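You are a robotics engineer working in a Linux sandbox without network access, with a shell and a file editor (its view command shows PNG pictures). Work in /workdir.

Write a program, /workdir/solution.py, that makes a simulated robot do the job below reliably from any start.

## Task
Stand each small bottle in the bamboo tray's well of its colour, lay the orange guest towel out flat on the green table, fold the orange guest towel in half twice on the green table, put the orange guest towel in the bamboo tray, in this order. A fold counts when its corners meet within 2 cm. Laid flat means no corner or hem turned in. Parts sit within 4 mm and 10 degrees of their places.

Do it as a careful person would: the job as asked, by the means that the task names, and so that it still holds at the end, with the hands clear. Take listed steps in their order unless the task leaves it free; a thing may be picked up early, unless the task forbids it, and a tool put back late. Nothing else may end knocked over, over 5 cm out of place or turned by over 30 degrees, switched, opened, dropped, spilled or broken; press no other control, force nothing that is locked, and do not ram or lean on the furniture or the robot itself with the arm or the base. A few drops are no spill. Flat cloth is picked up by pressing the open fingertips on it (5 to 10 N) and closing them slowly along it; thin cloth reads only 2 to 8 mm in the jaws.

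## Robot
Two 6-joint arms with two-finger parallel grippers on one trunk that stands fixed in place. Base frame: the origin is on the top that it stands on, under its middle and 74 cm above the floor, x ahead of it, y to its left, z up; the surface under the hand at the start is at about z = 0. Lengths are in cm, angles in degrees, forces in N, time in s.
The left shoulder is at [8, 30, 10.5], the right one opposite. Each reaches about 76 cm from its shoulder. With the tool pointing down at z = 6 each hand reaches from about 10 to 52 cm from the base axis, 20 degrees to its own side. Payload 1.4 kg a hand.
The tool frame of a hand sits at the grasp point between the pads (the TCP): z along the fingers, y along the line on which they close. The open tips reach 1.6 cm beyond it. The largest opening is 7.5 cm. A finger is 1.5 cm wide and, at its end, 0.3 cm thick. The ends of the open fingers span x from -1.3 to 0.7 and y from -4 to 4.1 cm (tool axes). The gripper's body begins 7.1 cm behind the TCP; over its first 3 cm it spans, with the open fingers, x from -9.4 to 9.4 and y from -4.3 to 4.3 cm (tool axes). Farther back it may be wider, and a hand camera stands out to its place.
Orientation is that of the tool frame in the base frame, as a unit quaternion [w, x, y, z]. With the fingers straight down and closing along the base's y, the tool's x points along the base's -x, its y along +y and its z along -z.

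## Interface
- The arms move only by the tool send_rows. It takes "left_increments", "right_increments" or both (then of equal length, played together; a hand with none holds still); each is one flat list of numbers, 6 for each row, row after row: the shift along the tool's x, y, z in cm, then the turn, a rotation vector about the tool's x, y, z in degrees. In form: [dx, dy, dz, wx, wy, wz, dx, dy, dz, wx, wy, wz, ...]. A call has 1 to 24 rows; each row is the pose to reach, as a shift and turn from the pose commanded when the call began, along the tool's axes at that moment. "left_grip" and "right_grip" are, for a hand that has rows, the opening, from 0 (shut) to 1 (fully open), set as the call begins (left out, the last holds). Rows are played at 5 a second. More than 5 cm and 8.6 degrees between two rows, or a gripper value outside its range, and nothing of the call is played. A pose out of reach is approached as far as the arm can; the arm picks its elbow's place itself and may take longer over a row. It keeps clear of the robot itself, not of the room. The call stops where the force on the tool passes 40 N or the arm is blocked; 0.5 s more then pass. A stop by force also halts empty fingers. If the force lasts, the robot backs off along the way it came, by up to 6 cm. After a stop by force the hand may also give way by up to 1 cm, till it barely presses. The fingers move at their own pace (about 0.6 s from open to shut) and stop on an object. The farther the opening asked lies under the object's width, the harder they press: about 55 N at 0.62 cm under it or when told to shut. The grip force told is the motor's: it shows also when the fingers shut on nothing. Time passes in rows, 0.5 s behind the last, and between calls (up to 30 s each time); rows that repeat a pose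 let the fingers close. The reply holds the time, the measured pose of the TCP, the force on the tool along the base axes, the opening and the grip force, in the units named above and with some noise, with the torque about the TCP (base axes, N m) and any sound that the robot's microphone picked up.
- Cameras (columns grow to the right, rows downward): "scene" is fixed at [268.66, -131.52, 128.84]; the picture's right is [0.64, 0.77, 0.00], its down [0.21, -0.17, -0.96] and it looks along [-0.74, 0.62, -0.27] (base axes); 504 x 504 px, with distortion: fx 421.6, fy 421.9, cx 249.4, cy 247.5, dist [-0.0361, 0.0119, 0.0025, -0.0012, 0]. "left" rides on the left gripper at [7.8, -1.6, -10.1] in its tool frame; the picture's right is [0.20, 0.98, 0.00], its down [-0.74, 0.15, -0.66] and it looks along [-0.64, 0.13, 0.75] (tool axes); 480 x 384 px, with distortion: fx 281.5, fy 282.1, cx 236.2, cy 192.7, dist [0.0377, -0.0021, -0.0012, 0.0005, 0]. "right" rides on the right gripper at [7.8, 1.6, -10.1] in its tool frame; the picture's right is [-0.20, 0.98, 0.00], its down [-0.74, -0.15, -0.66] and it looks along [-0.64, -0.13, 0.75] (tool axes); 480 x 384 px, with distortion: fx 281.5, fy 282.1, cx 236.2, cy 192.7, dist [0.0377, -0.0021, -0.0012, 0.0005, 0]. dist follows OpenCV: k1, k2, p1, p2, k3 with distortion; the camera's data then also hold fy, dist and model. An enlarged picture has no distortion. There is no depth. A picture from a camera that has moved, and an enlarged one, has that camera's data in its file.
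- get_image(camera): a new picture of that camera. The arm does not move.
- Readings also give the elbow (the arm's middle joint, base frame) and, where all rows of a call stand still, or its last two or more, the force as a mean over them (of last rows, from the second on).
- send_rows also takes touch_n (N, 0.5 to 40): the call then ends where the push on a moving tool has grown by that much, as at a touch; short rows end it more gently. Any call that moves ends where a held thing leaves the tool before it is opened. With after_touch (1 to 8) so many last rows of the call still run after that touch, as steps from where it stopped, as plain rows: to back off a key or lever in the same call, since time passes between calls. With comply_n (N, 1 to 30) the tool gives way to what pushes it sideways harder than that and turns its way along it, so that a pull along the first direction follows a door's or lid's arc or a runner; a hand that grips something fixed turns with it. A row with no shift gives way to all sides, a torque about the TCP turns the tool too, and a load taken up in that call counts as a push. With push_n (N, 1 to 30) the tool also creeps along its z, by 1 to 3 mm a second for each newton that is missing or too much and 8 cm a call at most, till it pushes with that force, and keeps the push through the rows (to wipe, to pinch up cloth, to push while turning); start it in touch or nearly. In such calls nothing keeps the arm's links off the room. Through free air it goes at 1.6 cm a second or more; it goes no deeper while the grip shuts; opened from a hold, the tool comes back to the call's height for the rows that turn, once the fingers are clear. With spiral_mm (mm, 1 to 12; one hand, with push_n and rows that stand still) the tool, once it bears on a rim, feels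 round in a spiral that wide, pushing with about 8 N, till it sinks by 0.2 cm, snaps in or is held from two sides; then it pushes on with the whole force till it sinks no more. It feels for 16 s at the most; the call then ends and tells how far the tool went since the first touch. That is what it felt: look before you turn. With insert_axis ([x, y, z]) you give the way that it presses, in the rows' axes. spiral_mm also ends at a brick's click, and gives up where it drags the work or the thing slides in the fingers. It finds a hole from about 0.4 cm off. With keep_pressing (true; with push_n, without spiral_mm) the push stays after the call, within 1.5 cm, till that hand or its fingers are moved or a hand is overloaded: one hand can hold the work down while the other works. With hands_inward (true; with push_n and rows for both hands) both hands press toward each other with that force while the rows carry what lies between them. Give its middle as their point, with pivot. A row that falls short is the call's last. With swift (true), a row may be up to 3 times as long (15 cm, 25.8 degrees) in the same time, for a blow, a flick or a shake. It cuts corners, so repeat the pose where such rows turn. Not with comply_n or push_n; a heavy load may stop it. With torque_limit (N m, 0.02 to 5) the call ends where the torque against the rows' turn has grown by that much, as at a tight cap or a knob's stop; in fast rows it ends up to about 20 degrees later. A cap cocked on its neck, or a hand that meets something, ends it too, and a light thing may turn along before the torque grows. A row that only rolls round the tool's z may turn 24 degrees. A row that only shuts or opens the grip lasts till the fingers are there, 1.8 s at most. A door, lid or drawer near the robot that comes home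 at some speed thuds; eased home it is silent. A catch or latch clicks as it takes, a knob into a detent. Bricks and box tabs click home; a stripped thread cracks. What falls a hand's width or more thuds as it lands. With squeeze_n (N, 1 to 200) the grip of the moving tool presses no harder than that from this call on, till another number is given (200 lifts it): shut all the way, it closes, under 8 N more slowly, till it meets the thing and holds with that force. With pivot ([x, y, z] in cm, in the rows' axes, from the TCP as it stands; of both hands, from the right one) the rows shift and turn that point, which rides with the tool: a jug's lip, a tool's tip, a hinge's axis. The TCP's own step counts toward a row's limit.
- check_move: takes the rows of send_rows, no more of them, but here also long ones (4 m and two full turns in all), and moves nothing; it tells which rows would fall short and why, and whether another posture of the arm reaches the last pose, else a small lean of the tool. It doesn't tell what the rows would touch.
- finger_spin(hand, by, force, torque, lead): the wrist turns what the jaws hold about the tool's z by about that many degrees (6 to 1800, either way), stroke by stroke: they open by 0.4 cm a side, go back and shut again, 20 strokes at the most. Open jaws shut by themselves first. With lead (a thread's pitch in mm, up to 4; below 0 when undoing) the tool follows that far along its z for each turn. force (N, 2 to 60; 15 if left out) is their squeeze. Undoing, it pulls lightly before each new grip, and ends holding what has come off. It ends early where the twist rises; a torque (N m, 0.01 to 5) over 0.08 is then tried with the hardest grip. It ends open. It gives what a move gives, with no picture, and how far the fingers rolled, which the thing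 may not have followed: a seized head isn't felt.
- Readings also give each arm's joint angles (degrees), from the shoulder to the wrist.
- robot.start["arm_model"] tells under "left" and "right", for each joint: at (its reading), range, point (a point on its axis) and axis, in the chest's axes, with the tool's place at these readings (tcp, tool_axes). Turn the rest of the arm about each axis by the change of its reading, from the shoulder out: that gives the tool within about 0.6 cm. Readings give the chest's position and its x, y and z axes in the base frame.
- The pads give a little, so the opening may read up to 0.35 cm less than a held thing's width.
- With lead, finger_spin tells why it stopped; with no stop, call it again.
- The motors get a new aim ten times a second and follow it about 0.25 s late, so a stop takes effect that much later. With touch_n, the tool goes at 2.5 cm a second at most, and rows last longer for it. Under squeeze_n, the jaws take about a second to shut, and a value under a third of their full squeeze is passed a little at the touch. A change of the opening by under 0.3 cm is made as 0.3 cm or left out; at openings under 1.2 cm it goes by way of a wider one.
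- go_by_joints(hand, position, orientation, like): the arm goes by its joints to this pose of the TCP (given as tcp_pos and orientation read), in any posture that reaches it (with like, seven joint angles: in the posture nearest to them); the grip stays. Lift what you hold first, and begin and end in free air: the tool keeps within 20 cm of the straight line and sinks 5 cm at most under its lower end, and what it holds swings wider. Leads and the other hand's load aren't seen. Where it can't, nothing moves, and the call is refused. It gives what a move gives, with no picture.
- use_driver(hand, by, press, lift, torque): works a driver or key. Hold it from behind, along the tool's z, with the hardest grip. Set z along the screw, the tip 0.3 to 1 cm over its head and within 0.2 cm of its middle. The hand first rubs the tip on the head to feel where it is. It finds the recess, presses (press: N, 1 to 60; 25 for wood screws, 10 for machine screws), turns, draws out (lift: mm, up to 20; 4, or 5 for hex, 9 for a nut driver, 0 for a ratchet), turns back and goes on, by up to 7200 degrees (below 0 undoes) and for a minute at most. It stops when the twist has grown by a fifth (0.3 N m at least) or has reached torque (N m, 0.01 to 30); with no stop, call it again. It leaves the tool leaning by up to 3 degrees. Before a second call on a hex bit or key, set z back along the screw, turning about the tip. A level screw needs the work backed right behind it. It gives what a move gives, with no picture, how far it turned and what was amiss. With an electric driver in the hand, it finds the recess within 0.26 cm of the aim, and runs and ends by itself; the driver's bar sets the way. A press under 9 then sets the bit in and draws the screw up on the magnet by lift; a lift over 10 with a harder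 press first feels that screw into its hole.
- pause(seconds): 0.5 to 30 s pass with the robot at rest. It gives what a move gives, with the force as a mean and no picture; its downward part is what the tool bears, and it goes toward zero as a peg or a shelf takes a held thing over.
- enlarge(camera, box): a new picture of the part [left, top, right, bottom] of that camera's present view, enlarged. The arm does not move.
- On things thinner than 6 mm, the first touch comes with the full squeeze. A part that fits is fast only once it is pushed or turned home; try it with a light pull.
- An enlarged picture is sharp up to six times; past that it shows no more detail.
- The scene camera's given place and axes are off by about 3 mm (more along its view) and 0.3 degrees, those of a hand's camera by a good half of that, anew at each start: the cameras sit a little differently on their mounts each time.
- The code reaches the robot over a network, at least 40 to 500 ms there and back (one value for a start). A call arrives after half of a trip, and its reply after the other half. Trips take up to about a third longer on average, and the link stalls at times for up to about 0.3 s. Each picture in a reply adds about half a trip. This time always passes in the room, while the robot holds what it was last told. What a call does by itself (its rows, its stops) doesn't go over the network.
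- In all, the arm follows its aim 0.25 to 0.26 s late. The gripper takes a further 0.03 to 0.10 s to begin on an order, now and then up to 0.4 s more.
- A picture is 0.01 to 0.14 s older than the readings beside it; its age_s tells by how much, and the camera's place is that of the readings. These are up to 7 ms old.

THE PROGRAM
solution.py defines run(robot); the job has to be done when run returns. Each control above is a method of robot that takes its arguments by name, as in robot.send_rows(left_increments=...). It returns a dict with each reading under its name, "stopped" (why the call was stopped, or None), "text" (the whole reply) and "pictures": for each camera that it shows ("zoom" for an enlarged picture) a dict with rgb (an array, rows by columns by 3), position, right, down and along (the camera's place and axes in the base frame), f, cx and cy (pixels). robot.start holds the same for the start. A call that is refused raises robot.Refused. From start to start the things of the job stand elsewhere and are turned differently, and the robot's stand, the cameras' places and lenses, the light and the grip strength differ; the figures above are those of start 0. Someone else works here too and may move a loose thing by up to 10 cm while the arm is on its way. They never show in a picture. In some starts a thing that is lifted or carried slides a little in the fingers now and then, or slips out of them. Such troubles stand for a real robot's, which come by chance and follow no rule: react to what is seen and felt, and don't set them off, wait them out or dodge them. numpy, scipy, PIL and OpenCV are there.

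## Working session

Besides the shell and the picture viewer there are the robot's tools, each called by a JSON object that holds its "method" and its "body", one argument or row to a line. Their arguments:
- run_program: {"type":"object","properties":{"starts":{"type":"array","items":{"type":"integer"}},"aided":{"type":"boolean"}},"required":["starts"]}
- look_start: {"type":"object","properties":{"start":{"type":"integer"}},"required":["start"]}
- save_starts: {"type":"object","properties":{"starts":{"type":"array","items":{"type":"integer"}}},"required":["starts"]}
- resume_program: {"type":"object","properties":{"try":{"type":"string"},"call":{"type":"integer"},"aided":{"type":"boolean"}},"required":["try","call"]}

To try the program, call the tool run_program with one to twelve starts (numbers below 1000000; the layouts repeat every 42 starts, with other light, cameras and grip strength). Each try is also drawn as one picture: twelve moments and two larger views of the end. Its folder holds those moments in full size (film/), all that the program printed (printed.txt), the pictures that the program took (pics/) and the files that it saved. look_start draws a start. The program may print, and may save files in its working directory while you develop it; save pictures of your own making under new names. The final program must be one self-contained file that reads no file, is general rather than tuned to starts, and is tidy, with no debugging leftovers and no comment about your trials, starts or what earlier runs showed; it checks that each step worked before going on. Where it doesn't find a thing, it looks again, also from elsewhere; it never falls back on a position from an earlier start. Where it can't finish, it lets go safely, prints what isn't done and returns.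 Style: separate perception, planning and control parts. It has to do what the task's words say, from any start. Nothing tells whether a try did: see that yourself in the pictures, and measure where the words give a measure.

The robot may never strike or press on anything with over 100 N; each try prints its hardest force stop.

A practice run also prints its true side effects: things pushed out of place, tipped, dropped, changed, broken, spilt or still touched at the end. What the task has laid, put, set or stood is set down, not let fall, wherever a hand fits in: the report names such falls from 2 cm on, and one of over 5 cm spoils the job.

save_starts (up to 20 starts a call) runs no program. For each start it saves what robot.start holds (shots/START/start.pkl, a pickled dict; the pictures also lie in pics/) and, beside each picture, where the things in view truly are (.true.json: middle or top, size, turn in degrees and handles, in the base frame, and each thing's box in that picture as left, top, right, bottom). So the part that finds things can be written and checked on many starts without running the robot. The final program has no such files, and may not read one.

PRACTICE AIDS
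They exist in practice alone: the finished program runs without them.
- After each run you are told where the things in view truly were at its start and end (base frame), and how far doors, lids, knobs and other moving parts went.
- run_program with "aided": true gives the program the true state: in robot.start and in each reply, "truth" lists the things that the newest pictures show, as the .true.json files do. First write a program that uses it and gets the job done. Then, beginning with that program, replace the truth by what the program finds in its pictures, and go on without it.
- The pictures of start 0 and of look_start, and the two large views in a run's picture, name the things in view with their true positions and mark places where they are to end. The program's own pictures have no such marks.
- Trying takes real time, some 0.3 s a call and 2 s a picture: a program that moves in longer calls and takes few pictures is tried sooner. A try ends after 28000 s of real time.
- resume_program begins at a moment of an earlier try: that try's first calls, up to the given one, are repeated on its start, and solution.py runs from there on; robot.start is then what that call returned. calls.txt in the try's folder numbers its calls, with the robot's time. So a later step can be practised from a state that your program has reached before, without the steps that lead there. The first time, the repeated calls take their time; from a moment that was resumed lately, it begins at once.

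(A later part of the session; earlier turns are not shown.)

View /tmp/m.png

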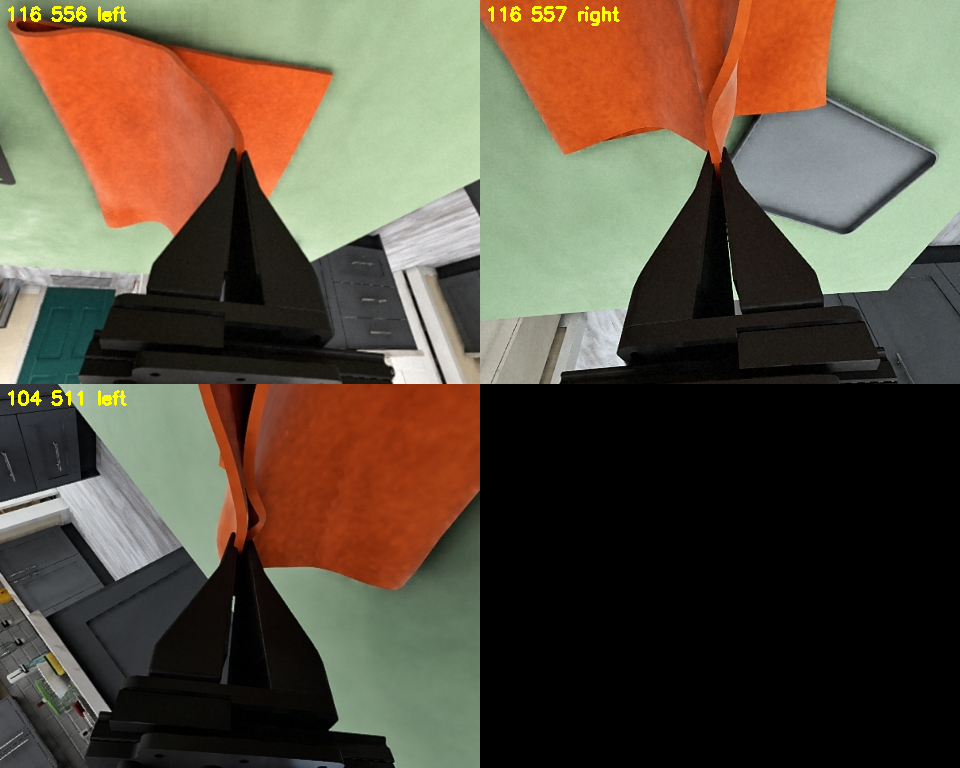

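```bash
cd /workdir; wc -l src/*.py; cat src/60_towel.py
```

```text
   352 src/10_geometry.py
   313 src/20_perception.py
   103 src/22_map.py
   148 src/24_outline.py
    99 src/30_planning.py
   130 src/32_plan_bottles.py
   355 src/34_plan_towel.py
   116 src/40_control.py
    74 src/45_skills.py
   175 src/50_survey.py
   242 src/55_bottles.py
   454 src/60_towel.py
    19 src/70_main.py
  2580 total


class ClothSkills:
    """Looking at the towel, pinching it, carrying it and letting it go."""

    def __init__(self, skills, scene):
        self.skills, self.scene = skills, scene
        self.outline = None
        self.held, self.twists = {}, {}

    def clearance(self, hand, neighbour=None):
        arm, blocks = self.skills.arms[hand], self.scene.blocks()
        return lambda joints: arm.clearance(joints, blocks, neighbour, PINCH_OPENING, floor=-1.5)

    def holds(self, hand):
        return 0.12 < self.skills.width(hand) < 3.0

    def tips(self, hand):
        return fingertips(*self.skills.pose(hand))

    def span(self):
        return norm(self.tips("left") - self.tips("right"))

    def views_of(self, hand, targets, count):
        """Steep views from different places that together show the points, each if they can twice."""
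        skills = self.skills
        joints, shown, fineness = skills.viewpoints(hand, at_height(targets, 0), (30, 52), 60)
        places = skills.arms[hand].camera(joints)[0]
        worth = shown * np.sqrt(np.maximum(fineness, 0)) * unit(places[:, None] - at_height(targets, 0))[..., 2] ** 2
        views, seen, apart = [], np.zeros(len(targets)), np.ones(len(joints))
        while len(views) < count and shown.any():
            best = (worth @ 0.1 ** seen * apart / np.sum(0.1 ** seen) - joint_distance(joints, skills.joints(hand)) / 2000).argmax()
            views.append(skills.view_from(hand, joints[best]))
            seen, apart = seen + shown[best], np.minimum(apart, 0.3 + norm(places - places[best]) / 25)
        return views

    def look(self, targets, layers=1):
        """Takes the towel's outline round some points, with more views of any stretch of it that was hidden."""
        hand, views = nearest_hand(targets.mean(axis=0)), []
        self.skills.park(OTHER[hand])
        for count in (2, 1, 1, 1):
            views += self.views_of(hand, targets, count)
            self.outline = Outline(views, self.scene.table, layers)
            hidden = self.outline.border[self.outline.is_hidden]
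            if len(hidden) < 10:
                break
            targets = (hidden[::5, None] + 4 * direction(np.arange(0, 360, 90))).reshape(-1, 2)
        self.skills.park(hand)
        return self.outline

    def shift_seen(self, hand, point, guess=np.zeros(2), reach=2.0, edges=None):
        """How far the border round a point, or a corner with these edges, has moved, if this hand's camera shows it."""
        view = self.skills.snap(hand)
        if view.sample(view.lit, at_height(self.outline.border_near(point) + guess, TOWEL_THICKNESS)).mean() < 0.6:
            return guess
        later = Outline([view], self.scene.table, self.outline.layers)
        shift = self.outline.shift_to(later, point, guess, reach)
        return shift if edges is None else later.crossing(point + shift, edges) - point

    def is_free(self, pinch):
        """Is there nothing but cloth between the jaws? They must not close on a tray's rim."""
        line = pinch.point + np.outer(np.linspace(0, pinch.opening, 8) - pinch.outside, pinch.inward)
        return min(block.side_distance(line).min() for block in self.scene.blocks()) > 0.9

    def plan(self, choices):
        """The best pinches and postures for some hands, while any other hand is parked."""
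        choices = {hand: [(pinch, cost) for pinch, cost in pinches if self.is_free(pinch)] for hand, pinches in choices.items()}
        if not all(choices.values()):
            return None, np.inf
        bodies = {hand: None if OTHER[hand] in choices else self.skills.arms[OTHER[hand]].all_spheres(parked(OTHER[hand])) for hand in choices}
        return plan_pinches(self.skills.arms, choices, {hand: self.clearance(hand, bodies[hand]) for hand in choices})

    def approach(self, grips, exact):
        """Brings the open hands above their (pinch, posture) grips; gives the poses that a last look calls for."""
        skills = self.skills
        if grips is None:
            raise Setback("the hands can't get at the towel")
        poses = {hand: skills.arms[hand].pose(joints) for hand, (_, joints) in grips.items()}
        hovers = {hand: hovering(skills.arms[hand], joints) for hand, (_, joints) in grips.items()}
        for hand in sorted(poses, key=lambda hand: (skills.gap(hand, hovers[hand]) < 3, -norm(poses[hand][0] - skills.arms[hand].base))):
            skills.travel(hand, hovers[hand], grips[hand][0].opening)
        for hand, (pinch, _) in grips.items():
            try:
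                shift = pinch.inward * (self.shift_seen(hand, pinch.point) @ pinch.inward)
                poses[hand] = poses[hand][0] + at_height(shift, 0), poses[hand][1]
            except Setback:
                if exact:
                    raise
        return poses

    def take(self, grips, exact=True):
        """Presses the open fingertips down, closes them along the cloth and lifts it a little."""
        skills, poses = self.skills, self.approach(grips, exact)
        if not skills.glide({hand: [(place + 4 * UP, axes), (place + 1.6 * UP, axes)] for hand, (place, axes) in poses.items()}, 2.0):
            raise Blocked("something is in the way of the towel")
        skills.glide({hand: [(place + 1.0 * UP, axes)] for hand, (place, axes) in poses.items()}, SLOW)
        down = unit(np.sum([-UP @ axes for _, axes in poses.values()], axis=0))
        self.held = {hand: pinch for hand, (pinch, _) in grips.items()}
        rows = 8 + int(3 * max(pinch.floor for pinch in self.held.values()))
        pressing = {"push_n": min(pinch.push for pinch in self.held.values()), "insert_axis": down.tolist()}
        skills.hold_still(poses, rows, **pressing)
        self.shut(pressing)
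        skills.shift(dict.fromkeys(poses, 2.5 * UP))
        self.twists = self.twists_of(grips)
        if not all(self.holds(hand) and skills.width(hand) > 0.3 * (pinch.layers > 1) for hand, pinch in self.held.items()):
            raise Setback("the pinch did not take the towel")

    def shut(self, pressing):
        """A top pinch closes step by step; across several layers the hand follows the jaws, or they would drag the top one."""
        skills = self.skills
        for hand, pinch in self.held.items():
            if isinstance(pinch, TopPinch):
                for opening in np.linspace(pinch.opening, 0, 6)[1:]:
                    skills.set_jaws({hand: opening}, 2, **pressing)
            elif pinch.layers > 1 or isinstance(pinch, LayerPinch):
                openings = np.linspace(pinch.opening, 0.5 * pinch.layers, 4)
                for before, after in zip(openings, openings[1:]):
                    skills.shift({hand: at_height(pinch.inward * (before - after) / 2, 0)}, grips={hand: after if after > openings[-1] else 0})
        skills.set_jaws(dict.fromkeys(self.held, 0), 4)

    @staticmethod
    def line(tips):
        return heading(tips["left"] - tips["right"]) if len(tips) == 2 else 0.0

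    def twists_of(self, grips):
        """Each hand's yaw against the line between the hands."""
        line = self.line({hand: pinch.point for hand, (pinch, _) in grips.items()})
        return {hand: yaw_and_slant(self.skills.arms[hand].pose(joints)[1])[0] - line for hand, (_, joints) in grips.items()}

    def plan_way(self, starts, ways, twists):
        """Joint paths that take the fingertips through waypoints; two hands also turn with the line between them."""
        skills, hands = self.skills, list(ways)
        arms = [skills.arms[hand] for hand in hands]
        keys = np.stack([[[*fingertips(*arm.pose(starts[arm.hand])), 0], *with_turns(ways[arm.hand])] for arm in arms], axis=1)
        counts = 1 + (norm(np.diff(keys[..., :3], axis=0)).max(axis=1) / 3).astype(int)
        steps = np.concatenate([keys[:1]] + [np.linspace(a, b, count + 1)[1:] for a, b, count in zip(keys, keys[1:], counts)])
        tips = steps[..., :3]
        yaws = np.reshape(self.line(dict(zip(hands, tips.swapaxes(0, 1)))), (-1, 1)) + steps[..., 3] + [twists[hand] for hand in hands]

        def gaps(joints):
            bodies = {hand: arm.all_spheres(joints[..., i, :], PINCH_OPENING) for i, (hand, arm) in enumerate(zip(hands, arms))}
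            return np.stack([self.clearance(hand, bodies.get(OTHER[hand], skills.body(OTHER[hand])))(joints[..., i, :])
                             for i, hand in enumerate(hands)], -1)

        paths = plan_carrying(arms, [starts[hand] for hand in hands], tips, yaws, gaps)
        if Arm.joint_margin(paths[1:]).min() < -1 or np.abs(np.diff(paths, axis=0)).max() > 40 or gaps(paths).min() < min(gaps(paths[0]).min() - 0.3, 0):
            raise Setback("there is no clear way for the hands with the towel")
        return dict(zip(hands, paths.swapaxes(0, 1)))

    def carry(self, ways, pace=3.0, checked=True):
        arrived = self.skills.follow(self.plan_way({hand: self.skills.joints(hand) for hand in ways}, ways, self.twists), pace)
        self.twists = {hand: self.twists[hand] + with_turns(way)[-1, 3] for hand, way in ways.items()}
        if checked and not all(map(self.holds, ways)):
            raise Setback("the towel has slipped from the fingers")
        if not arrived:
            raise Blocked("a hand with the towel was stopped on its way")

    def let_go(self, away):
        """Opens the jaws and draws the fingers away from the edge that they held, so that it falls flat."""
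        skills, held, self.held = self.skills, self.held, {}
        skills.set_jaws({hand: pinch.opening for hand, pinch in held.items()}, 3)
        places = {hand: skills.pose(hand)[0] + at_height(1.5 * away, 1.0) for hand in held}
        skills.glide({hand: [(place, None), (place + 1.5 * UP, None)] for hand, place in places.items()}, 2.5)
        skills.withdraw()


class TowelWork(ClothSkills):
    """Spreads the towel, folds it and puts it in the tray."""

    def __init__(self, skills, scene):
        super().__init__(skills, scene)
        self.site = self.expected = None
        self.stage, self.tries, self.nips = CRUMPLED, 0, 0
        self.far_end_smooth, self.drawn_in, self.hangings, self.missed = False, False, 0, []

    def run(self):
        """Takes the step that is due, and after each looks how far the work has got."""
        steps = {CRUMPLED: self.spread, FLAT: self.halve, HALVED: self.quarter, QUARTERED: self.stow}
        persist(self.prepare, 3, self.skills.withdraw)
        for _ in range(TOWEL_MOVES):
            try:
                if self.stage not in LAYER_GAPS or not self.even_out():
                    if self.stage == STOWED:
                        return
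                    steps[self.stage]()
            except Setback as setback:
                print(f"Trying again: {setback}.")
                persist(self.free_hands, 2)
                if isinstance(setback, Blocked):
                    persist(self.scene.find_tray, 2, self.skills.withdraw)
                    persist(self.prepare, 2, self.skills.withdraw)
            self.enter(persist(self.review, 3, self.search))
        raise Setback("the towel does not come to lie as it should")

    def enter(self, stage):
        """Keeps count of the tries at a stage; where they lead nowhere, the work is begun anew."""
        self.tries, self.nips = (self.tries + 1, self.nips) if stage == self.stage else (0, 0)
        self.stage = stage if self.tries <= MOST_TRIES + self.nips else CRUMPLED

    def prepare(self):
        views = self.scene.map_middle()
        self.site = plan_site(self.skills.arms.values(), self.scene.table)
        self.look(Outline(views, self.scene.table).border[::15])

    def search(self):
        """Finds the towel where it was not expected."""
        self.skills.withdraw()
        place, layers = self.expected
        self.expected = Outline(self.scene.scan(), self.scene.table, layers).sheet(place.yaw), layers

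    def review(self):
        """The stage reached after a step: the next one or the same one, or else, after a second look, the very first."""
        place, layers = self.expected
        targets = place.point(*np.mgrid[-1:1:9j, -1:1:5j].reshape(2, -1) * (place.size[:, None] / 2 + 2))
        for _ in range(1 if self.stage == CRUMPLED else 2):
            targets = self.look(targets, layers).border[::15]
            for stage in (self.stage + 1, self.stage):
                if FLAT <= stage <= STOWED and self.has_reached(stage):
                    return stage
        return CRUMPLED

    def sheet(self):
        return self.outline.sheet(self.expected[0].yaw)

    def has_reached(self, stage):
        sheet, border = self.sheet(), self.outline.border
        if stage == FLAT:
            return sheet.measures(*SHEET_SIZES[FLAT], 1.4) and self.scene.table.clutter.side_distance(border).min() > -1
        if stage == STOWED:
            return sheet.measures(*SHEET_SIZES[QUARTERED], 2.5) and self.scene.tray.bed_distance(border).max() < 1
        return sheet.measures(*SHEET_SIZES[stage], 2.0)

    def is_on_tray(self):
        return self.scene.tray.side_distance(self.sheet().centre) < 0

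    def abreast(self, frame, span, stages):
        """Waypoints for the holding hands side by side, from (ahead, height) in a frame."""
        return {hand: [frame.point(ahead, SIDE[hand] * span / 2, z) for ahead, z in stages] for hand in self.held}

    def plan_pair(self, left, right):
        wanted = across(unit(left.tip - right.tip))
        return self.plan({hand: list(corner_pinches(corner, wanted, 0.8 * min(self.misses_at(corner.tip), 2)))
                          for hand, corner in (("left", left), ("right", right))})

    def misses_at(self, place):
        return sum(norm(place - point) < 3.5 for point in self.missed)

    def rank_pairs(self):
        """Pairs of corners with their costs, first those most like the ends of a short edge, by choice where the towel lies smooth."""
        def cost_of(pair):
            tips = np.array([corner.tip for corner in pair])
            nearness = self.site.local(self.outline.border)[:, 0].max() - self.site.local(tips)[:, 0].mean()
            return pair_cost(*pair) + self.skills.random.uniform() + 1.5 * sum(map(self.misses_at, tips)) + self.far_end_smooth * min(nearness / 8, 3)

        pairs = [pair for pair in itertools.combinations(self.outline.corners[:9], 2) if norm(pair[0].tip - pair[1].tip) > 12]
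        return sorted(((cost_of(pair), pair) for pair in pairs), key=lambda entry: entry[0])

    def choose_grips(self, ranking):
        """The cost of the best pair that the hands can take, and the grips for it or None."""
        best, least = (np.inf, None), WORST_PAIR
        for cost, pair in ranking:
            for left, right in (pair, pair[::-1]):
                if cost < least and left.tip[1] > right.tip[1] - 10 and self.scene.table.inside([left.tip, right.tip]).min() > 1.2:
                    grips, effort = self.plan_pair(left, right)
                    if cost + effort / 15 < least:
                        best, least = (cost, grips), cost + effort / 15
        return best

    def tension(self):
        self.skills.hold_still(HANDS, 2)
        return (self.skills.force("right") - self.skills.force("left"))[:2] @ across(direction(self.site.yaw))

    def stretch(self):
        """Hangs the towel up and draws the hands apart till its top edge is taut; gives their span."""
        span = min(self.span(), TOWEL_WIDTH - 7)
        ways = self.abreast(self.site, span, [HANGING])
        middle = np.mean([self.tips(hand) for hand in HANDS], axis=0)
        lifted = {hand: at_height(middle + (self.tips(hand) - middle) * span / self.span(), 15) for hand in HANDS}
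        self.carry({hand: [lifted[hand], *ways[hand]] for hand in HANDS})
        slack = self.tension()
        while span < WIDEST_SPAN:
            span += 1.5
            self.carry(self.abreast(self.site, span, [HANGING]), 1.0)
            if self.tension() > slack + 7:
                break
        return self.span() - 1.0

    def lay(self, layings):
        """Lets the hanging towel down in the first of some (frame, span, stages) ways that the arms can go."""
        starts = {hand: self.skills.joints(hand) for hand in self.held}
        for frame, span, stages in layings:
            try:
                self.plan_way(starts, self.abreast(frame, span, stages), self.twists)
            except Setback:
                continue
            self.carry(self.abreast(frame, span, stages[:1]), 1.5)
            self.skills.hold_still(self.held, 4)
            self.carry(self.abreast(frame, span, stages[1:]), 2.5)
            self.far_end_smooth = frame is self.site and len(self.held) == 2
            return self.let_go(-direction(frame.yaw))
        raise Setback("there is no way to lay the towel down")

    def spread(self):
        """Hangs the towel from two corners and lays it down again, or first gets such corners within reach."""
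        self.expected = ideal_sheet(self.site.centre, self.site.yaw, SHEET_SIZES[FLAT]), 1
        doubled = self.outline.area < 0.58 * TOWEL_LENGTH * TOWEL_WIDTH and self.sheet().raggedness < 1.8
        ranking = [] if doubled or self.hangings >= SHAKE_EVERY else self.rank_pairs()
        cost, grips = self.choose_grips(ranking)
        better = [pair for rating, pair in ranking[:2] if rating < cost - 2 and pair_cost(*pair) < GOOD_PAIR and not self.drawn_in]
        self.drawn_in = bool(better)
        if any(self.draw_in(pair) for pair in better):
            return
        if grips is None:
            return self.shake_out()
        self.hangings += 1
        self.seize(grips)
        self.lay(plan_layings(self.site, self.stretch()))

    def draw_in(self, pair):
        """Drags the towel by its top till two corners lie in easy reach; False if that can't be done."""
        middle = (pair[0].tip + pair[1].tip) / 2
        pull = self.site.point(9, 0)[:2] - middle
        pinch = TopPinch(middle + 13 * unit(pull), -unit(pull))
        return norm(pull) > 5 and self.outline.outside(pinch.point) < -3 and self.tow(pinch, with_turns([at_height(pinch.point + pull, 3)]))

    def seize(self, grips):
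        """Pinches the crumpled towel, and notes where that fails till a pinch has held."""
        try:
            self.take(grips, exact=False)
        except Setback:
            self.missed += [pinch.point for hand, (pinch, _) in grips.items() if not self.holds(hand)]
            raise
        self.far_end_smooth, self.missed = False, []

    def shake_out(self):
        """Hangs the towel from its top layer alone, which opens any fold, and drags it down onto the site."""
        pinches = [(pinch, cost + 30 * self.misses_at(pinch.point)) for pinch, cost in top_pinches(self.outline)]
        grips = min((self.plan({hand: pinches}) for hand in HANDS), key=lambda plan: plan[1])[0]
        if grips is None:
            raise Setback("the hands can't get at the towel")
        self.seize(grips)
        self.hangings = 0
        self.carry({hand: [at_height(self.tips(hand), 15), *way] for hand, way in self.abreast(self.site, 4, [HANGING]).items()})
        self.lay(plan_layings(self.site, 4))

    def free_hands(self):
        """Lowers what is still held onto the site, lets it go and draws both arms back."""
        skills = self.skills
        if any(self.holds(hand) and self.tips(hand)[2] > 5 for hand in self.held):
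            tips = np.mean([self.tips(hand) for hand in self.held], axis=0)
            stages = [(np.clip(self.site.local(tips)[0], -12, 12), min(tips[2], 35)), (-14, 2)]
            try:
                self.carry(self.abreast(self.site, 22, stages), 2.5, checked=False)
            except Setback:
                skills.glide({hand: [(at_height(skills.pose(hand)[0], 5), None)] for hand in self.held}, SLOW, touch_n=20)
        if self.held:
            self.let_go(-direction(self.site.yaw))
        skills.withdraw()

    def rehearse(self, pinches, *legs):
        """Grips for some pinches, or None if the arms can't go on from there through the legs' waypoints."""
        grips = self.plan({hand: [(pinch, 0)] for hand, pinch in pinches.items()})[0]
        if grips is None:
            return None
        starts, twists = {hand: joints for hand, (_, joints) in grips.items()}, self.twists_of(grips)
        try:
            for ways in ({hand: [at_height(pinch.point, pinch.floor + 2.5)] for hand, pinch in pinches.items()}, *legs):
                starts = {hand: path[-1] for hand, path in self.plan_way(starts, ways, twists).items()}
                twists = {hand: twists[hand] + with_turns(way)[-1, 3] for hand, way in ways.items()}
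        except Setback:
            return None
        return grips

    def fold(self, sheet, fold, grips):
        """Turns the pinched edge over; before it lands, each hand looks where its goal has got to."""
        self.take(grips)
        self.carry(fold.waypoints()[0], 2.0)
        if fold.pull:
            corners = {hand: (sheet.corners[1, SIDE[hand]], sheet.edges((1, SIDE[hand]))) for hand in HANDS}
            shifts = {hand: self.shift_seen(hand, tip, -fold.pull * fold.way, 6.0, edges) for hand, (tip, edges) in corners.items()}
        else:
            shifts = {hand: fold.way * (self.shift_seen(hand, fold.goals[hand], reach=2.5) @ fold.way) for hand in HANDS}
        self.carry(fold.waypoints(shifts)[1], 1.5)
        self.let_go(fold.way)

    def tow(self, pinch, way):
        """Pulls the towel along with whichever hand can go the whole way; False if neither can."""
        for hand in HANDS:
            grips = self.rehearse({hand: pinch}, {hand: way})
            if grips is not None:
                self.take(grips)
                self.carry({hand: way}, 1.5)
                self.let_go(-direction(heading(pinch.inward) + way[-1][3]))
                return True
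        return False

    def even_out(self):
        """Draws the top layer's corner out to the others; False if it is near enough. A fold past mending is begun anew."""
        if self.stage != STOWED and self.is_on_tray():
            return False
        sheet = self.sheet()
        gap, *nip = plan_evening(self.outline, sheet, TRAY_FLOOR * (self.stage == STOWED))
        if gap > LAYER_GAPS[self.stage] + 0.15 * self.nips and self.nips < MOST_NIPS:
            self.expected, self.nips = (sheet, self.outline.layers), self.nips + 1
            if self.tow(*nip):
                return True
        if gap > WORST_GAP:
            self.enter(CRUMPLED)
        return False

    def halve(self):
        """The corners are pinched aslant, which keeps the wrists apart and the cameras off the arms."""
        sheet = self.sheet()
        for spare, twists in itertools.product((0, 4), FOLD_TWISTS):
            fold = plan_first_fold(self.skills.arms, sheet, dict(zip(HANDS, twists)), spare)
            grips = self.rehearse_fold(fold)
            if grips is not None:
                self.expected = ideal_sheet(sheet.point(TOWEL_LENGTH / 4 - fold.pull, 0)[:2], sheet.yaw, SHEET_SIZES[HALVED]), 2
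                return self.fold(sheet, fold, grips)
        raise Setback("the hands can't fold the towel where it lies")

    def rehearse_fold(self, fold):
        return self.rehearse(fold.pinches, *fold.waypoints())

    def quarter(self):
        """Folds the halved towel again, or first swings it round to where that is easier."""
        sheet, table = self.sheet(), self.scene.table
        fold = plan_second_fold(sheet)
        grips, tried = self.rehearse_fold(fold), []
        for cost, pinch, way, place in plan_turnings(sheet, table):
            if len(tried) > 15 or grips is not None and cost > awkwardness(sheet, table) - 2:
                break
            if all(norm(place.centre - other.centre) + abs(place.yaw - other.yaw) / 4 > 2 for other in tried):
                tried.append(place)
                self.expected = ideal_sheet(place.centre, place.yaw, SHEET_SIZES[HALVED]), 2
                if self.rehearse_fold(plan_second_fold(self.expected[0])) is not None and self.tow(pinch, way):
                    return
        self.expected = ideal_sheet(sheet.point(0, -sheet.size[1] / 4)[:2], sheet.yaw, SHEET_SIZES[QUARTERED]), 4
        self.fold(sheet, fold, grips)

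    def stow(self):
        """Tows the folded towel into the tray, or back out of it for a new run-up if it has come to lie askew there."""
        self.scene.find_tray()
        sheet, tray = self.sheet(), self.scene.tray
        bed = ideal_sheet(tray.bed, heading(tray.along), SHEET_SIZES[QUARTERED])
        tows = [(bed, plan_stowing(sheet, tray))]
        if self.is_on_tray():
            beside = ideal_sheet(bed.point(0, -24)[:2], bed.yaw, bed.size), plan_unstowing(sheet, tray)
            tows.insert(0 if abs(wrap(sheet.yaw - bed.yaw)) > 14 or self.tries > self.nips + 1 else 1, beside)
        for place, plan in tows:
            self.expected = place, 4
            if self.tow(*plan):
                return
        raise Setback("neither hand can take the towel to the tray")
```

```bash
cd /workdir; cat src/34_plan_towel.py
```

```text
PINCH_OPENING, PINCH_INSET = 3.6, 1.5
TOWEL_MOVES, LAYER_SLIP, FOLD_REACH = 45, 1.5, 49.0
GOOD_PAIR, WORST_PAIR, SHAKE_EVERY = 4.0, 14.0, 7
CRUMPLED, FLAT, HALVED, QUARTERED, STOWED = range(5)
LAYER_GAPS, WORST_GAP, MOST_NIPS, MOST_TRIES = {HALVED: 2.05, QUARTERED: 1.8, STOWED: 1.8}, 2.7, 3, 4
FOLD_TWISTS = (30, 30), (45, 30), (30, 45), (60, 30), (30, 60), (15, 15), (0, 0), (45, 75), (75, 45), (60, 90), (90, 60)
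SHEET_SIZES = {FLAT: (TOWEL_LENGTH, TOWEL_WIDTH), HALVED: (21.4, 28.2), QUARTERED: (22.0, 14.6)}
CLOTH_HOVER, HANGING, WIDEST_SPAN = 11.0, (12.0, 43.0), 32.0


def rim_of(size):
    return evenly_spaced(np.array([[1, 1], [1, -1], [-1, -1], [-1, 1], [1, 1]]) * size / 2, 100)


def plan_site(arms, table):
    """The place for the flat towel, its length pointing away from the robot: bare, and in both hands' reach."""
    centres = np.mgrid[28:44:0.5, -32:32:0.5].reshape(2, -1).T
    rim = rim_of(SHEET_SIZES[FLAT])
    rim = np.vstack([rim, rim[::5] * 0.7, rim[::10] * 0.3])
    found = []
    for yaw in range(-9, 22, 3):
        frame = Site(np.zeros(2), yaw)
        points = centres[:, None] + frame.point(*rim.T)[:, :2]
        room, inside = table.clutter.side_distance(points).min(axis=1), table.inside(points).min(axis=1)
        costs = 8 * np.maximum(1.2 - room, 0) + 2.5 * np.maximum(0.5 - inside, 0) + 1.5 * np.maximum(3.5 - np.minimum(room, inside), 0)
        costs += max(yaw / 12, -yaw / 6) + np.maximum(np.abs(centres[:, 1] + 3) - 10, 0) ** 2 / 12
        for arm in arms:
            far, near = (centres + frame.point(end * TOWEL_LENGTH / 2, arm.side * TOWEL_WIDTH / 2)[:2] for end in (1, -1))
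            costs += np.maximum(norm(far - arm.base[:2]) - 51, 0) ** 2 / 30 + np.maximum(19 - norm(near), 0) ** 2 / 6
            cramped = np.maximum(1.3 - norm((near - arm.base[:2]) / [9.5, 14.5]), 0)
            costs += 10 * cramped + 100 * np.maximum(cramped - 0.2, 0)
        found.append((costs.min(), Site(centres[costs.argmin()], yaw)))
    return min(found, key=lambda entry: entry[0])[1]


def landing(drop, start, end):
    """(Ahead, height) stages that lay a hanging cloth; they begin shallow, or its hem would buckle under."""
    stages = [(start, drop + 1.5), (start - 0.24 * drop, 0.94 * drop)]
    if start - end < 0.9 * drop:
        return stages + [(end + 2, 0.63 * drop), (end, 1.0)]
    return stages + [(start - 0.41 * drop, 0.83 * drop), (end + 4, 4), (end, 1.0)]


def plan_layings(site, span):
    """Ways to lay the towel, the best first, as (frame, span, stages).

    Held by a short edge, it is laid at its whole length. A long edge is turned to run along the site.
    Else the edge that hangs free, which comes to lie smooth, is laid within the hands' reach.
    """
    flap = Pinch(site.centre, UP).flap
    drop = TOWEL_LENGTH - flap
    if abs(span - (TOWEL_WIDTH - 2 * PINCH_INSET)) < 2.4:
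        for shift, spare in ((0, 5.0), (0, 2.0), (1.5, 2.0), (3, 2.0)):
            yield site, span, landing(drop, TOWEL_LENGTH / 2 + shift + spare, flap + shift - TOWEL_LENGTH / 2)
    if span > TOWEL_WIDTH:
        for turned, shift in itertools.product((-90, 90, -65, 65, -40, 40), (1, 5)):
            yield Site(site.point(shift, 0)[:2], site.yaw + turned), span, landing(TOWEL_WIDTH - flap, 14, -10.5)
    for start, end in ((22, -13), (16, -9)):
        yield site, min(span, TOWEL_WIDTH - 1), landing(drop, start, end)


def turning_over(ends, way, length, layers):
    """Waypoints that fold an edge over a cloth of this length, down onto the ends: those before a last look, and after."""
    top = 2 * layers * TOWEL_THICKNESS
    peak = [(length / 2 - 1.5, 0.69 * length)] if layers == 1 else []
    parts = [*peak, (length / 2 - 0.5, length / 2 - 7), (length / 5, top + 0.22 * length)], [(2.5, top + 3), (0, top + 0.3)]
    return [{hand: [at_height(end - back * way, z) for back, z in part] for hand, end in ends.items()} for part in parts]


@dataclass
class Fold:
    """Pinches, the points of the lower layer that they are to meet, the way there, and how far the cloth is drawn against it."""
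    pinches: dict
    goals: dict
    way: np.ndarray
    length: float
    pull: float = 0.0

    def turn(self, hand):
        """How far a hand turns to end as the mirror image of its pinch."""
        return 2 * wrap(heading(self.way) - heading(self.pinches[hand].inward))

    def outward(self, hand):
        return direction(heading(self.pinches[hand].inward) + self.turn(hand))

    def waypoints(self, shifts=None):
        shifts = shifts or dict.fromkeys(HANDS, -self.pull * self.way)
        ends = {hand: self.goals[hand] + shifts[hand] - self.outward(hand) * pinch.flap for hand, pinch in self.pinches.items()}
        over, down = turning_over(ends, self.way, self.length, self.pinches["left"].layers)
        return {hand: with_turns(points, self.turn(hand) * np.arange(1, len(points) + 1) / len(points)) for hand, points in over.items()}, down


def plan_first_fold(arms, sheet, twists, spare):
    """The near edge onto the far one, which is drawn in to easy reach; a little askew, which the second fold evens out."""
    way, pinches, goals = direction(sheet.yaw), {}, {}
    for hand in HANDS:
        near, far = (sheet.corners[end, SIDE[hand]] for end in (-1, 1))
        inward = direction(sheet.yaw - twists[hand] * SIDE[hand])
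        pinches[hand] = Pinch(beside_corner(near, direction(sheet.yaw - 45 * SIDE[hand]), inward), inward)
        offset = pinches[hand].point - near
        goals[hand] = far + offset - 2 * way * (offset @ way) + (0.45 * SIDE[hand] - LAYER_SLIP) * across(way)
    pulls = np.arange(2.0, 18.0)
    beyond = np.max([norm(goals[hand] - np.outer(pulls, way) - arms[hand].base[:2]) for hand in HANDS], axis=0) - FOLD_REACH
    return Fold(pinches, goals, way, TOWEL_LENGTH, pulls[np.maximum(beyond, 0).argmin()] + spare)


def plan_second_fold(sheet):
    """The left side of the halved towel onto the right one, so that the closed side will face the tray."""
    along = direction(sheet.yaw)
    places = {edge: {hand: sheet.corners[SIDE[hand], edge] - SIDE[hand] * (2.0 - 0.4 * SIDE[hand]) * along for hand in HANDS} for edge in (1, -1)}
    return Fold({hand: Pinch(place, -across(along), 2) for hand, place in places[1].items()},
                {hand: place + 0.95 * across(along) for hand, place in places[-1].items()}, -across(along), TOWEL_WIDTH)


def awkwardness(place, table):
    """How badly the halved towel lies for the second fold: the hands hinder each other unless it is turned to the left."""
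    ahead, left = place.centre
    wanted = np.interp(left, [-20, 0, 16], [15, 27, 48])
    room = table.room(place.point(*rim_of(SHEET_SIZES[HALVED]).T)).min()
    return max(wanted - place.yaw, place.yaw - wanted - 10, 0) / 5 + max(abs(ahead - 32.5) - 2.5, 0) / 2 + max(2.5 - room, 0)


def plan_turnings(sheet, table):
    """Straight pulls on the left end of the fold that swing the halved towel round, the best first: (cost, pinch, waypoints, place)."""
    pinch = Pinch(sheet.corners[-1, 1] - 3 * across(direction(sheet.yaw)), direction(sheet.yaw), 2)
    hitch, options = pinch.point + 2.5 * pinch.inward, []
    arm = norm(hitch - sheet.centre)
    for bearing in range(140, 250, 10):
        step, lead = direction(sheet.yaw + bearing), heading(hitch - sheet.centre)
        way, turned = [], 0.0
        for distance in range(1, 22):
            turned += np.degrees(step @ across(direction(lead + turned)) / trailing_length(sheet.size, arm))
            way.append([*hitch + distance * step, 3.0, turned])
            place = Site(way[-1][:2] - arm * direction(lead + turned), sheet.yaw + turned)
            options.append((awkwardness(place, table) + distance / 20 + abs(bearing - 180) / 100, pinch, way[::-3][::-1], place))
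    return sorted(options, key=lambda option: option[0])


def trailing_length(size, arm):
    """A flat thing towed at this distance from its middle runs as if on an axle that far behind the hitch."""
    return arm + size @ size / 12 / arm


def plan_stowing(sheet, tray):
    """A pinch at the middle of the closed side, and waypoints that tow the folded towel square over the tray's rim."""
    middle = (sheet.corners[1, 1] + sheet.corners[-1, 1]) / 2
    pinch = Pinch(middle, -across(direction(sheet.yaw)), 4, TRAY_TOP * (tray.side_distance(middle) < 2))
    bed, length = Site(tray.bed, heading(across(tray.along))), trailing_length(sheet.size, 6.0) - 2
    first = pinch.point + pinch.inward * (length + 3)
    last = bed.point(np.clip(bed.local(first)[0] + 25, -length - 10, -length - 4), 0)[:2]
    handle = norm(last - first) / 3
    curve = BPoly(np.array([first, first - handle * pinch.inward, last - handle * direction(bed.yaw), last])[:, None], [0, 1])
    shares = np.linspace(0, 1, 10 if bed.local(last - first + bed.centre)[0] > 2 else 1)
    leads = unit(curve(shares, 1))
    hitches = np.vstack([at_height(curve(shares) + length * leads, np.minimum(4.5 + 3 * shares, 6)), bed.point(3, 0, 6),
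                         bed.point(sheet.size[1] / 2 + 0.7 - pinch.flap, 0, TRAY_TOP + 0.5)])
    return pinch, with_turns(hitches, wrap(np.append(heading(leads), [bed.yaw] * 2) - heading(-pinch.inward)))


def plan_unstowing(sheet, tray):
    """A pinch at the middle of the open side, and waypoints that tow the folded towel back onto the table."""
    pinch = Pinch((sheet.corners[1, -1] + sheet.corners[-1, -1]) / 2, across(direction(sheet.yaw)), 4, TRAY_FLOOR)
    bed = Site(tray.bed, heading(across(tray.along)))
    hitches = bed.point(np.array([-9, -18, -25, -28]), np.zeros(4), np.array([6, 6, 5, 2.5]))
    return pinch, with_turns(hitches, wrap(bed.yaw - heading(pinch.inward)) * np.array([0.3, 0.7, 1, 1]))


def with_turns(points, turns=0.0):
    """Waypoints with a fourth number: how far the hand is to have turned there."""
    points = np.array(points, float)
    return points if points.shape[1] == 4 else at_radius(points, turns)


def pair_cost(first, second):
    """How unlike the two ends of the towel's short edge two corners of the outline are."""
    chord = second.tip - first.tip
    askew = sum(np.degrees(np.arccos(min((corner.edges @ unit(sign * chord)).max(), 1))) for corner, sign in ((first, 1), (second, -1)))
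    spare = TOWEL_WIDTH - norm(chord)
    return first.doubt + second.doubt + min(askew / 25, 3) + max(spare, 0) / 4 + np.clip(-2 * (spare + 1.5), 0, 6)


def slanted_axes(yaw, slant):
    """Tool orientation whose camera looks toward yaw, with the fingers tipped by a plane vector of degrees."""
    return from_rotvec(at_height(-across(slant), 0)) @ tool_axes(yaw)


def yaw_and_slant(axes):
    slant = unit(axes[:2, 2]) * np.degrees(np.arccos(np.clip(-axes[2, 2], -1, 1)))
    return np.array([heading(-(slanted_axes(0, -slant) @ FINGERS_DOWN @ axes)[:, 0]), *slant])


def fingertips(place, axes):
    return place + TIP_REACH * axes[..., 2]


@dataclass
class Pinch:
    """A pinch across an edge of the cloth: one fingertip on the table just outside `point`, the other on the cloth."""
    point: np.ndarray
    inward: np.ndarray
    layers: int = 1
    floor: float = 0.0
    outside, push, heel = 0.7, 7.0, 0.0

    @property
    def opening(self):
        return PINCH_OPENING + 0.5 * (self.layers - 1)

    @property
    def rise(self):
        """How much higher the fingertip on the cloth stands than the other."""
        return 0.1 * self.layers * (self.layers + 1)

    @property
    def flap(self):
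        """How far beyond the fingertips the edge comes to lie when it is let go."""
        return self.opening - self.outside - 0.85

    def pose(self, yaw, lean):
        tipped = from_rotvec(at_height(-across(self.inward) * np.degrees(self.rise / self.opening), 0))
        axes = tipped @ tool_axes(yaw, lean)
        sideways = self.heel * np.clip(lean / 20, -1, 1) - 0.3
        middle = self.point + self.inward * (self.opening / 2 - self.outside) + sideways[..., None] * direction(yaw)
        return at_height(middle, self.floor + self.rise / 2) - TIP_REACH * axes[..., 2], axes


class CornerPinch(Pinch):
    """A pinch at a loose corner; where the hand leans, it aims with the fingertips' lower edge."""
    heel = 0.7


@dataclass
class TopPinch(Pinch):
    """A pinch with both fingertips on the cloth, which takes its top layer only; it feels its way down from high up."""
    floor: float = TRAY_TOP + 0.3
    opening, outside = 6.0, 3.0


@dataclass
class LayerPinch(Pinch):
    """A pinch across the edge of a stack's top layer: the outer fingertip passes over the layers below."""
    rise: float = 0.0
    opening, push = 3.8, 5.0


def plan_evening(outline, sheet, floor):
    """How far the lower layers stick out at the open corner, and a pinch and waypoints that draw the top layer out to them.

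    The halved towel's top layer slides freely. That of the quartered one is pulled till its fold is tight.
    """
    key, top = (1, 1 if outline.layers == 2 else -1), floor + 0.5 * outline.layers + 0.2
    end, along, gap = outline.top_edge(sheet, key, top)
    back, inward = sheet.edges(key)
    run, pull = (2.5, gap - 0.7) if outline.layers == 2 else (8.0, 3.2)
    pinch = LayerPinch(end + run * along, inward, 1, top, -0.2 * outline.layers)
    goal = pinch.point + (pinch.flap + 0.6 - pull) * inward + 0.35 * back
    return gap, pinch, with_turns([at_height(goal, top + 1.1), at_height(goal, top + 0.4)])


def beside_corner(tip, middle, inward):
    """Where a pinch that closes along `inward` takes a corner whose middle runs off along `middle`."""
    return tip + PINCH_INSET * np.sqrt(2) * (middle - inward * (middle @ inward))


def corner_pinches(corner, wanted, depth):
    """The ways to pinch a corner at some depth, each with a cost for closing along another direction than the wanted one."""
    middle = unit(corner.edges.sum(axis=0))
    half = np.degrees(np.arccos(middle @ corner.edges[0]))
    for turned in np.linspace(-1, 1, 5) * min(half, 90 - half):
        inward = direction(heading(middle) + turned)
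        pinch = CornerPinch(beside_corner(corner.tip + depth * middle, middle, inward), inward)
        yield pinch, np.degrees(np.arccos(min(abs(inward @ wanted), 1))) / 4


def top_pinches(outline):
    """Top pinches with their costs: near the corners, or else anywhere."""
    for corner in outline.corners[:6]:
        middle = unit(corner.edges.sum(axis=0))
        yield TopPinch(corner.tip + 6.5 * middle, middle), 5 * corner.doubt
    cells = FINE_CELLS[::20, ::20]
    for cell in cells[outline.outside(cells) < -3.5][::3]:
        yield TopPinch(cell, direction(0)), 40


def hovering(arm, joints):
    place, axes = arm.pose(joints)
    return arm.reach(at_height(place, CLOTH_HOVER), axes)


def plan_pinches(arms, choices, clearances):
    """For each hand, one of its (pinch, cost) choices and a posture for it, clear of the other hand; and the cost."""
    yaws, leans = np.mgrid[-90:91:180, -12:37:4].reshape(2, -1)
    options = {}
    for hand, pinches in choices.items():
        rated = []
        for pinch, extra in pinches:
            joints, costs = rated_postures(arms[hand], *pinch.pose(heading(pinch.inward) + yaws, leans), clearances[hand])
            rated += zip(costs + extra + np.abs(leans) / 5, itertools.repeat(pinch), joints)
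        options[hand] = sorted(rated, key=lambda option: option[0])[:60]
    costs = sum(np.ix_(*([option[0] for option in options[hand]] for hand in options)))
    if len(options) == 2:
        postures = {hand: np.array([option[2] for option in options[hand]]) for hand in options}
        for stage in (postures, {hand: hovering(arms[hand], joints) for hand, joints in postures.items()}):
            first, second = (arms[hand].all_spheres(joints, PINCH_OPENING)[:, 7:] for hand, joints in stage.items())
            gaps = sphere_gap(first[:, None], second) - 1.0
            costs = np.where(gaps < 0.1, np.inf, costs + 5 * np.maximum(2 - gaps, 0))
    if costs.min() == np.inf:
        return None, np.inf
    best = np.unravel_index(costs.argmin(), costs.shape)
    return {hand: options[hand][index][1:] for hand, index in zip(options, best)}, costs.min()


def plan_carrying(arms, starts, tips, yaws, gaps):
    """Joint paths that take the fingertips of one or both hands through points (step, hand, xyz).

    The hands stay as upright, and as near their yaws (step, hand), as their joints and the gaps allow.
    Each hand's yaw and slant are sought as seen from its shoulder, where they change least.
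    """
    bearings = heading(tips - [arm.base for arm in arms])
    first = np.array([yaw_and_slant(turn(2, -bearing) @ arm.pose(joints)[1]) for arm, joints, bearing in zip(arms, starts, bearings[0])])
    firmness = np.interp(tips[..., 2:], [4, 16], [1 / 8, 1 / 30])
    steps = norm(np.diff(tips, axis=0)).max(axis=1) + 0.3
    smoothing = np.kron(np.diff(np.eye(len(tips)), axis=0) / (3 * np.sqrt(steps))[:, None], np.eye(first.size))

    def postures(angles):
        axes = turn(2, bearings) @ slanted_axes(angles[..., 0], angles[..., 1:])
        places = tips - TIP_REACH * axes[..., 2]
        return np.stack([arm.solve(places[..., i, :], axes[..., i, :, :]) for i, arm in enumerate(arms)], -2)

    def strains(angles):
        joints = postures(angles)
        awry = np.concatenate([wrap(angles[..., :1] + (bearings - yaws)[..., None]), angles[..., 1:]], -1) * firmness
        beyond = np.maximum(7 - np.minimum(joints - JOINT_LOW, JOINT_HIGH - joints), 0)
        close = 4 * np.maximum(1.5 - gaps(joints), 0)[..., None]
        return np.concatenate([awry, beyond, close], -1).reshape(angles.shape[:-2] + (-1,))

    def unpacked(values):
        return np.concatenate([first.ravel(), values]).reshape(tips.shape)

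    def misfits(values):
        return np.concatenate([strains(unpacked(values)).ravel(), smoothing @ unpacked(values).ravel()])

    def slopes(values):
        nudges = 0.2 * np.eye(first.size).reshape(-1, 1, *first.shape)
        changes = (strains(unpacked(values) + nudges) - strains(unpacked(values) - nudges)) / 0.4
        return np.vstack([block_diag(*changes.transpose(1, 2, 0)), smoothing])[:, first.size:]

    guesses = np.tile(first * [1, 0, 0], (40, len(tips), 1, 1))
    guesses[..., 1] = 3.0 * np.arange(40)[:, None, None]
    upright = np.minimum(Arm.joint_margin(postures(guesses)), 5).argmax(axis=0)
    guess = np.take_along_axis(guesses, upright[None, ..., None], 0)[0]
    best = least_squares(misfits, guess[1:].ravel(), slopes, ftol=1e-3, max_nfev=60)
    return postures(unpacked(best.x))
```

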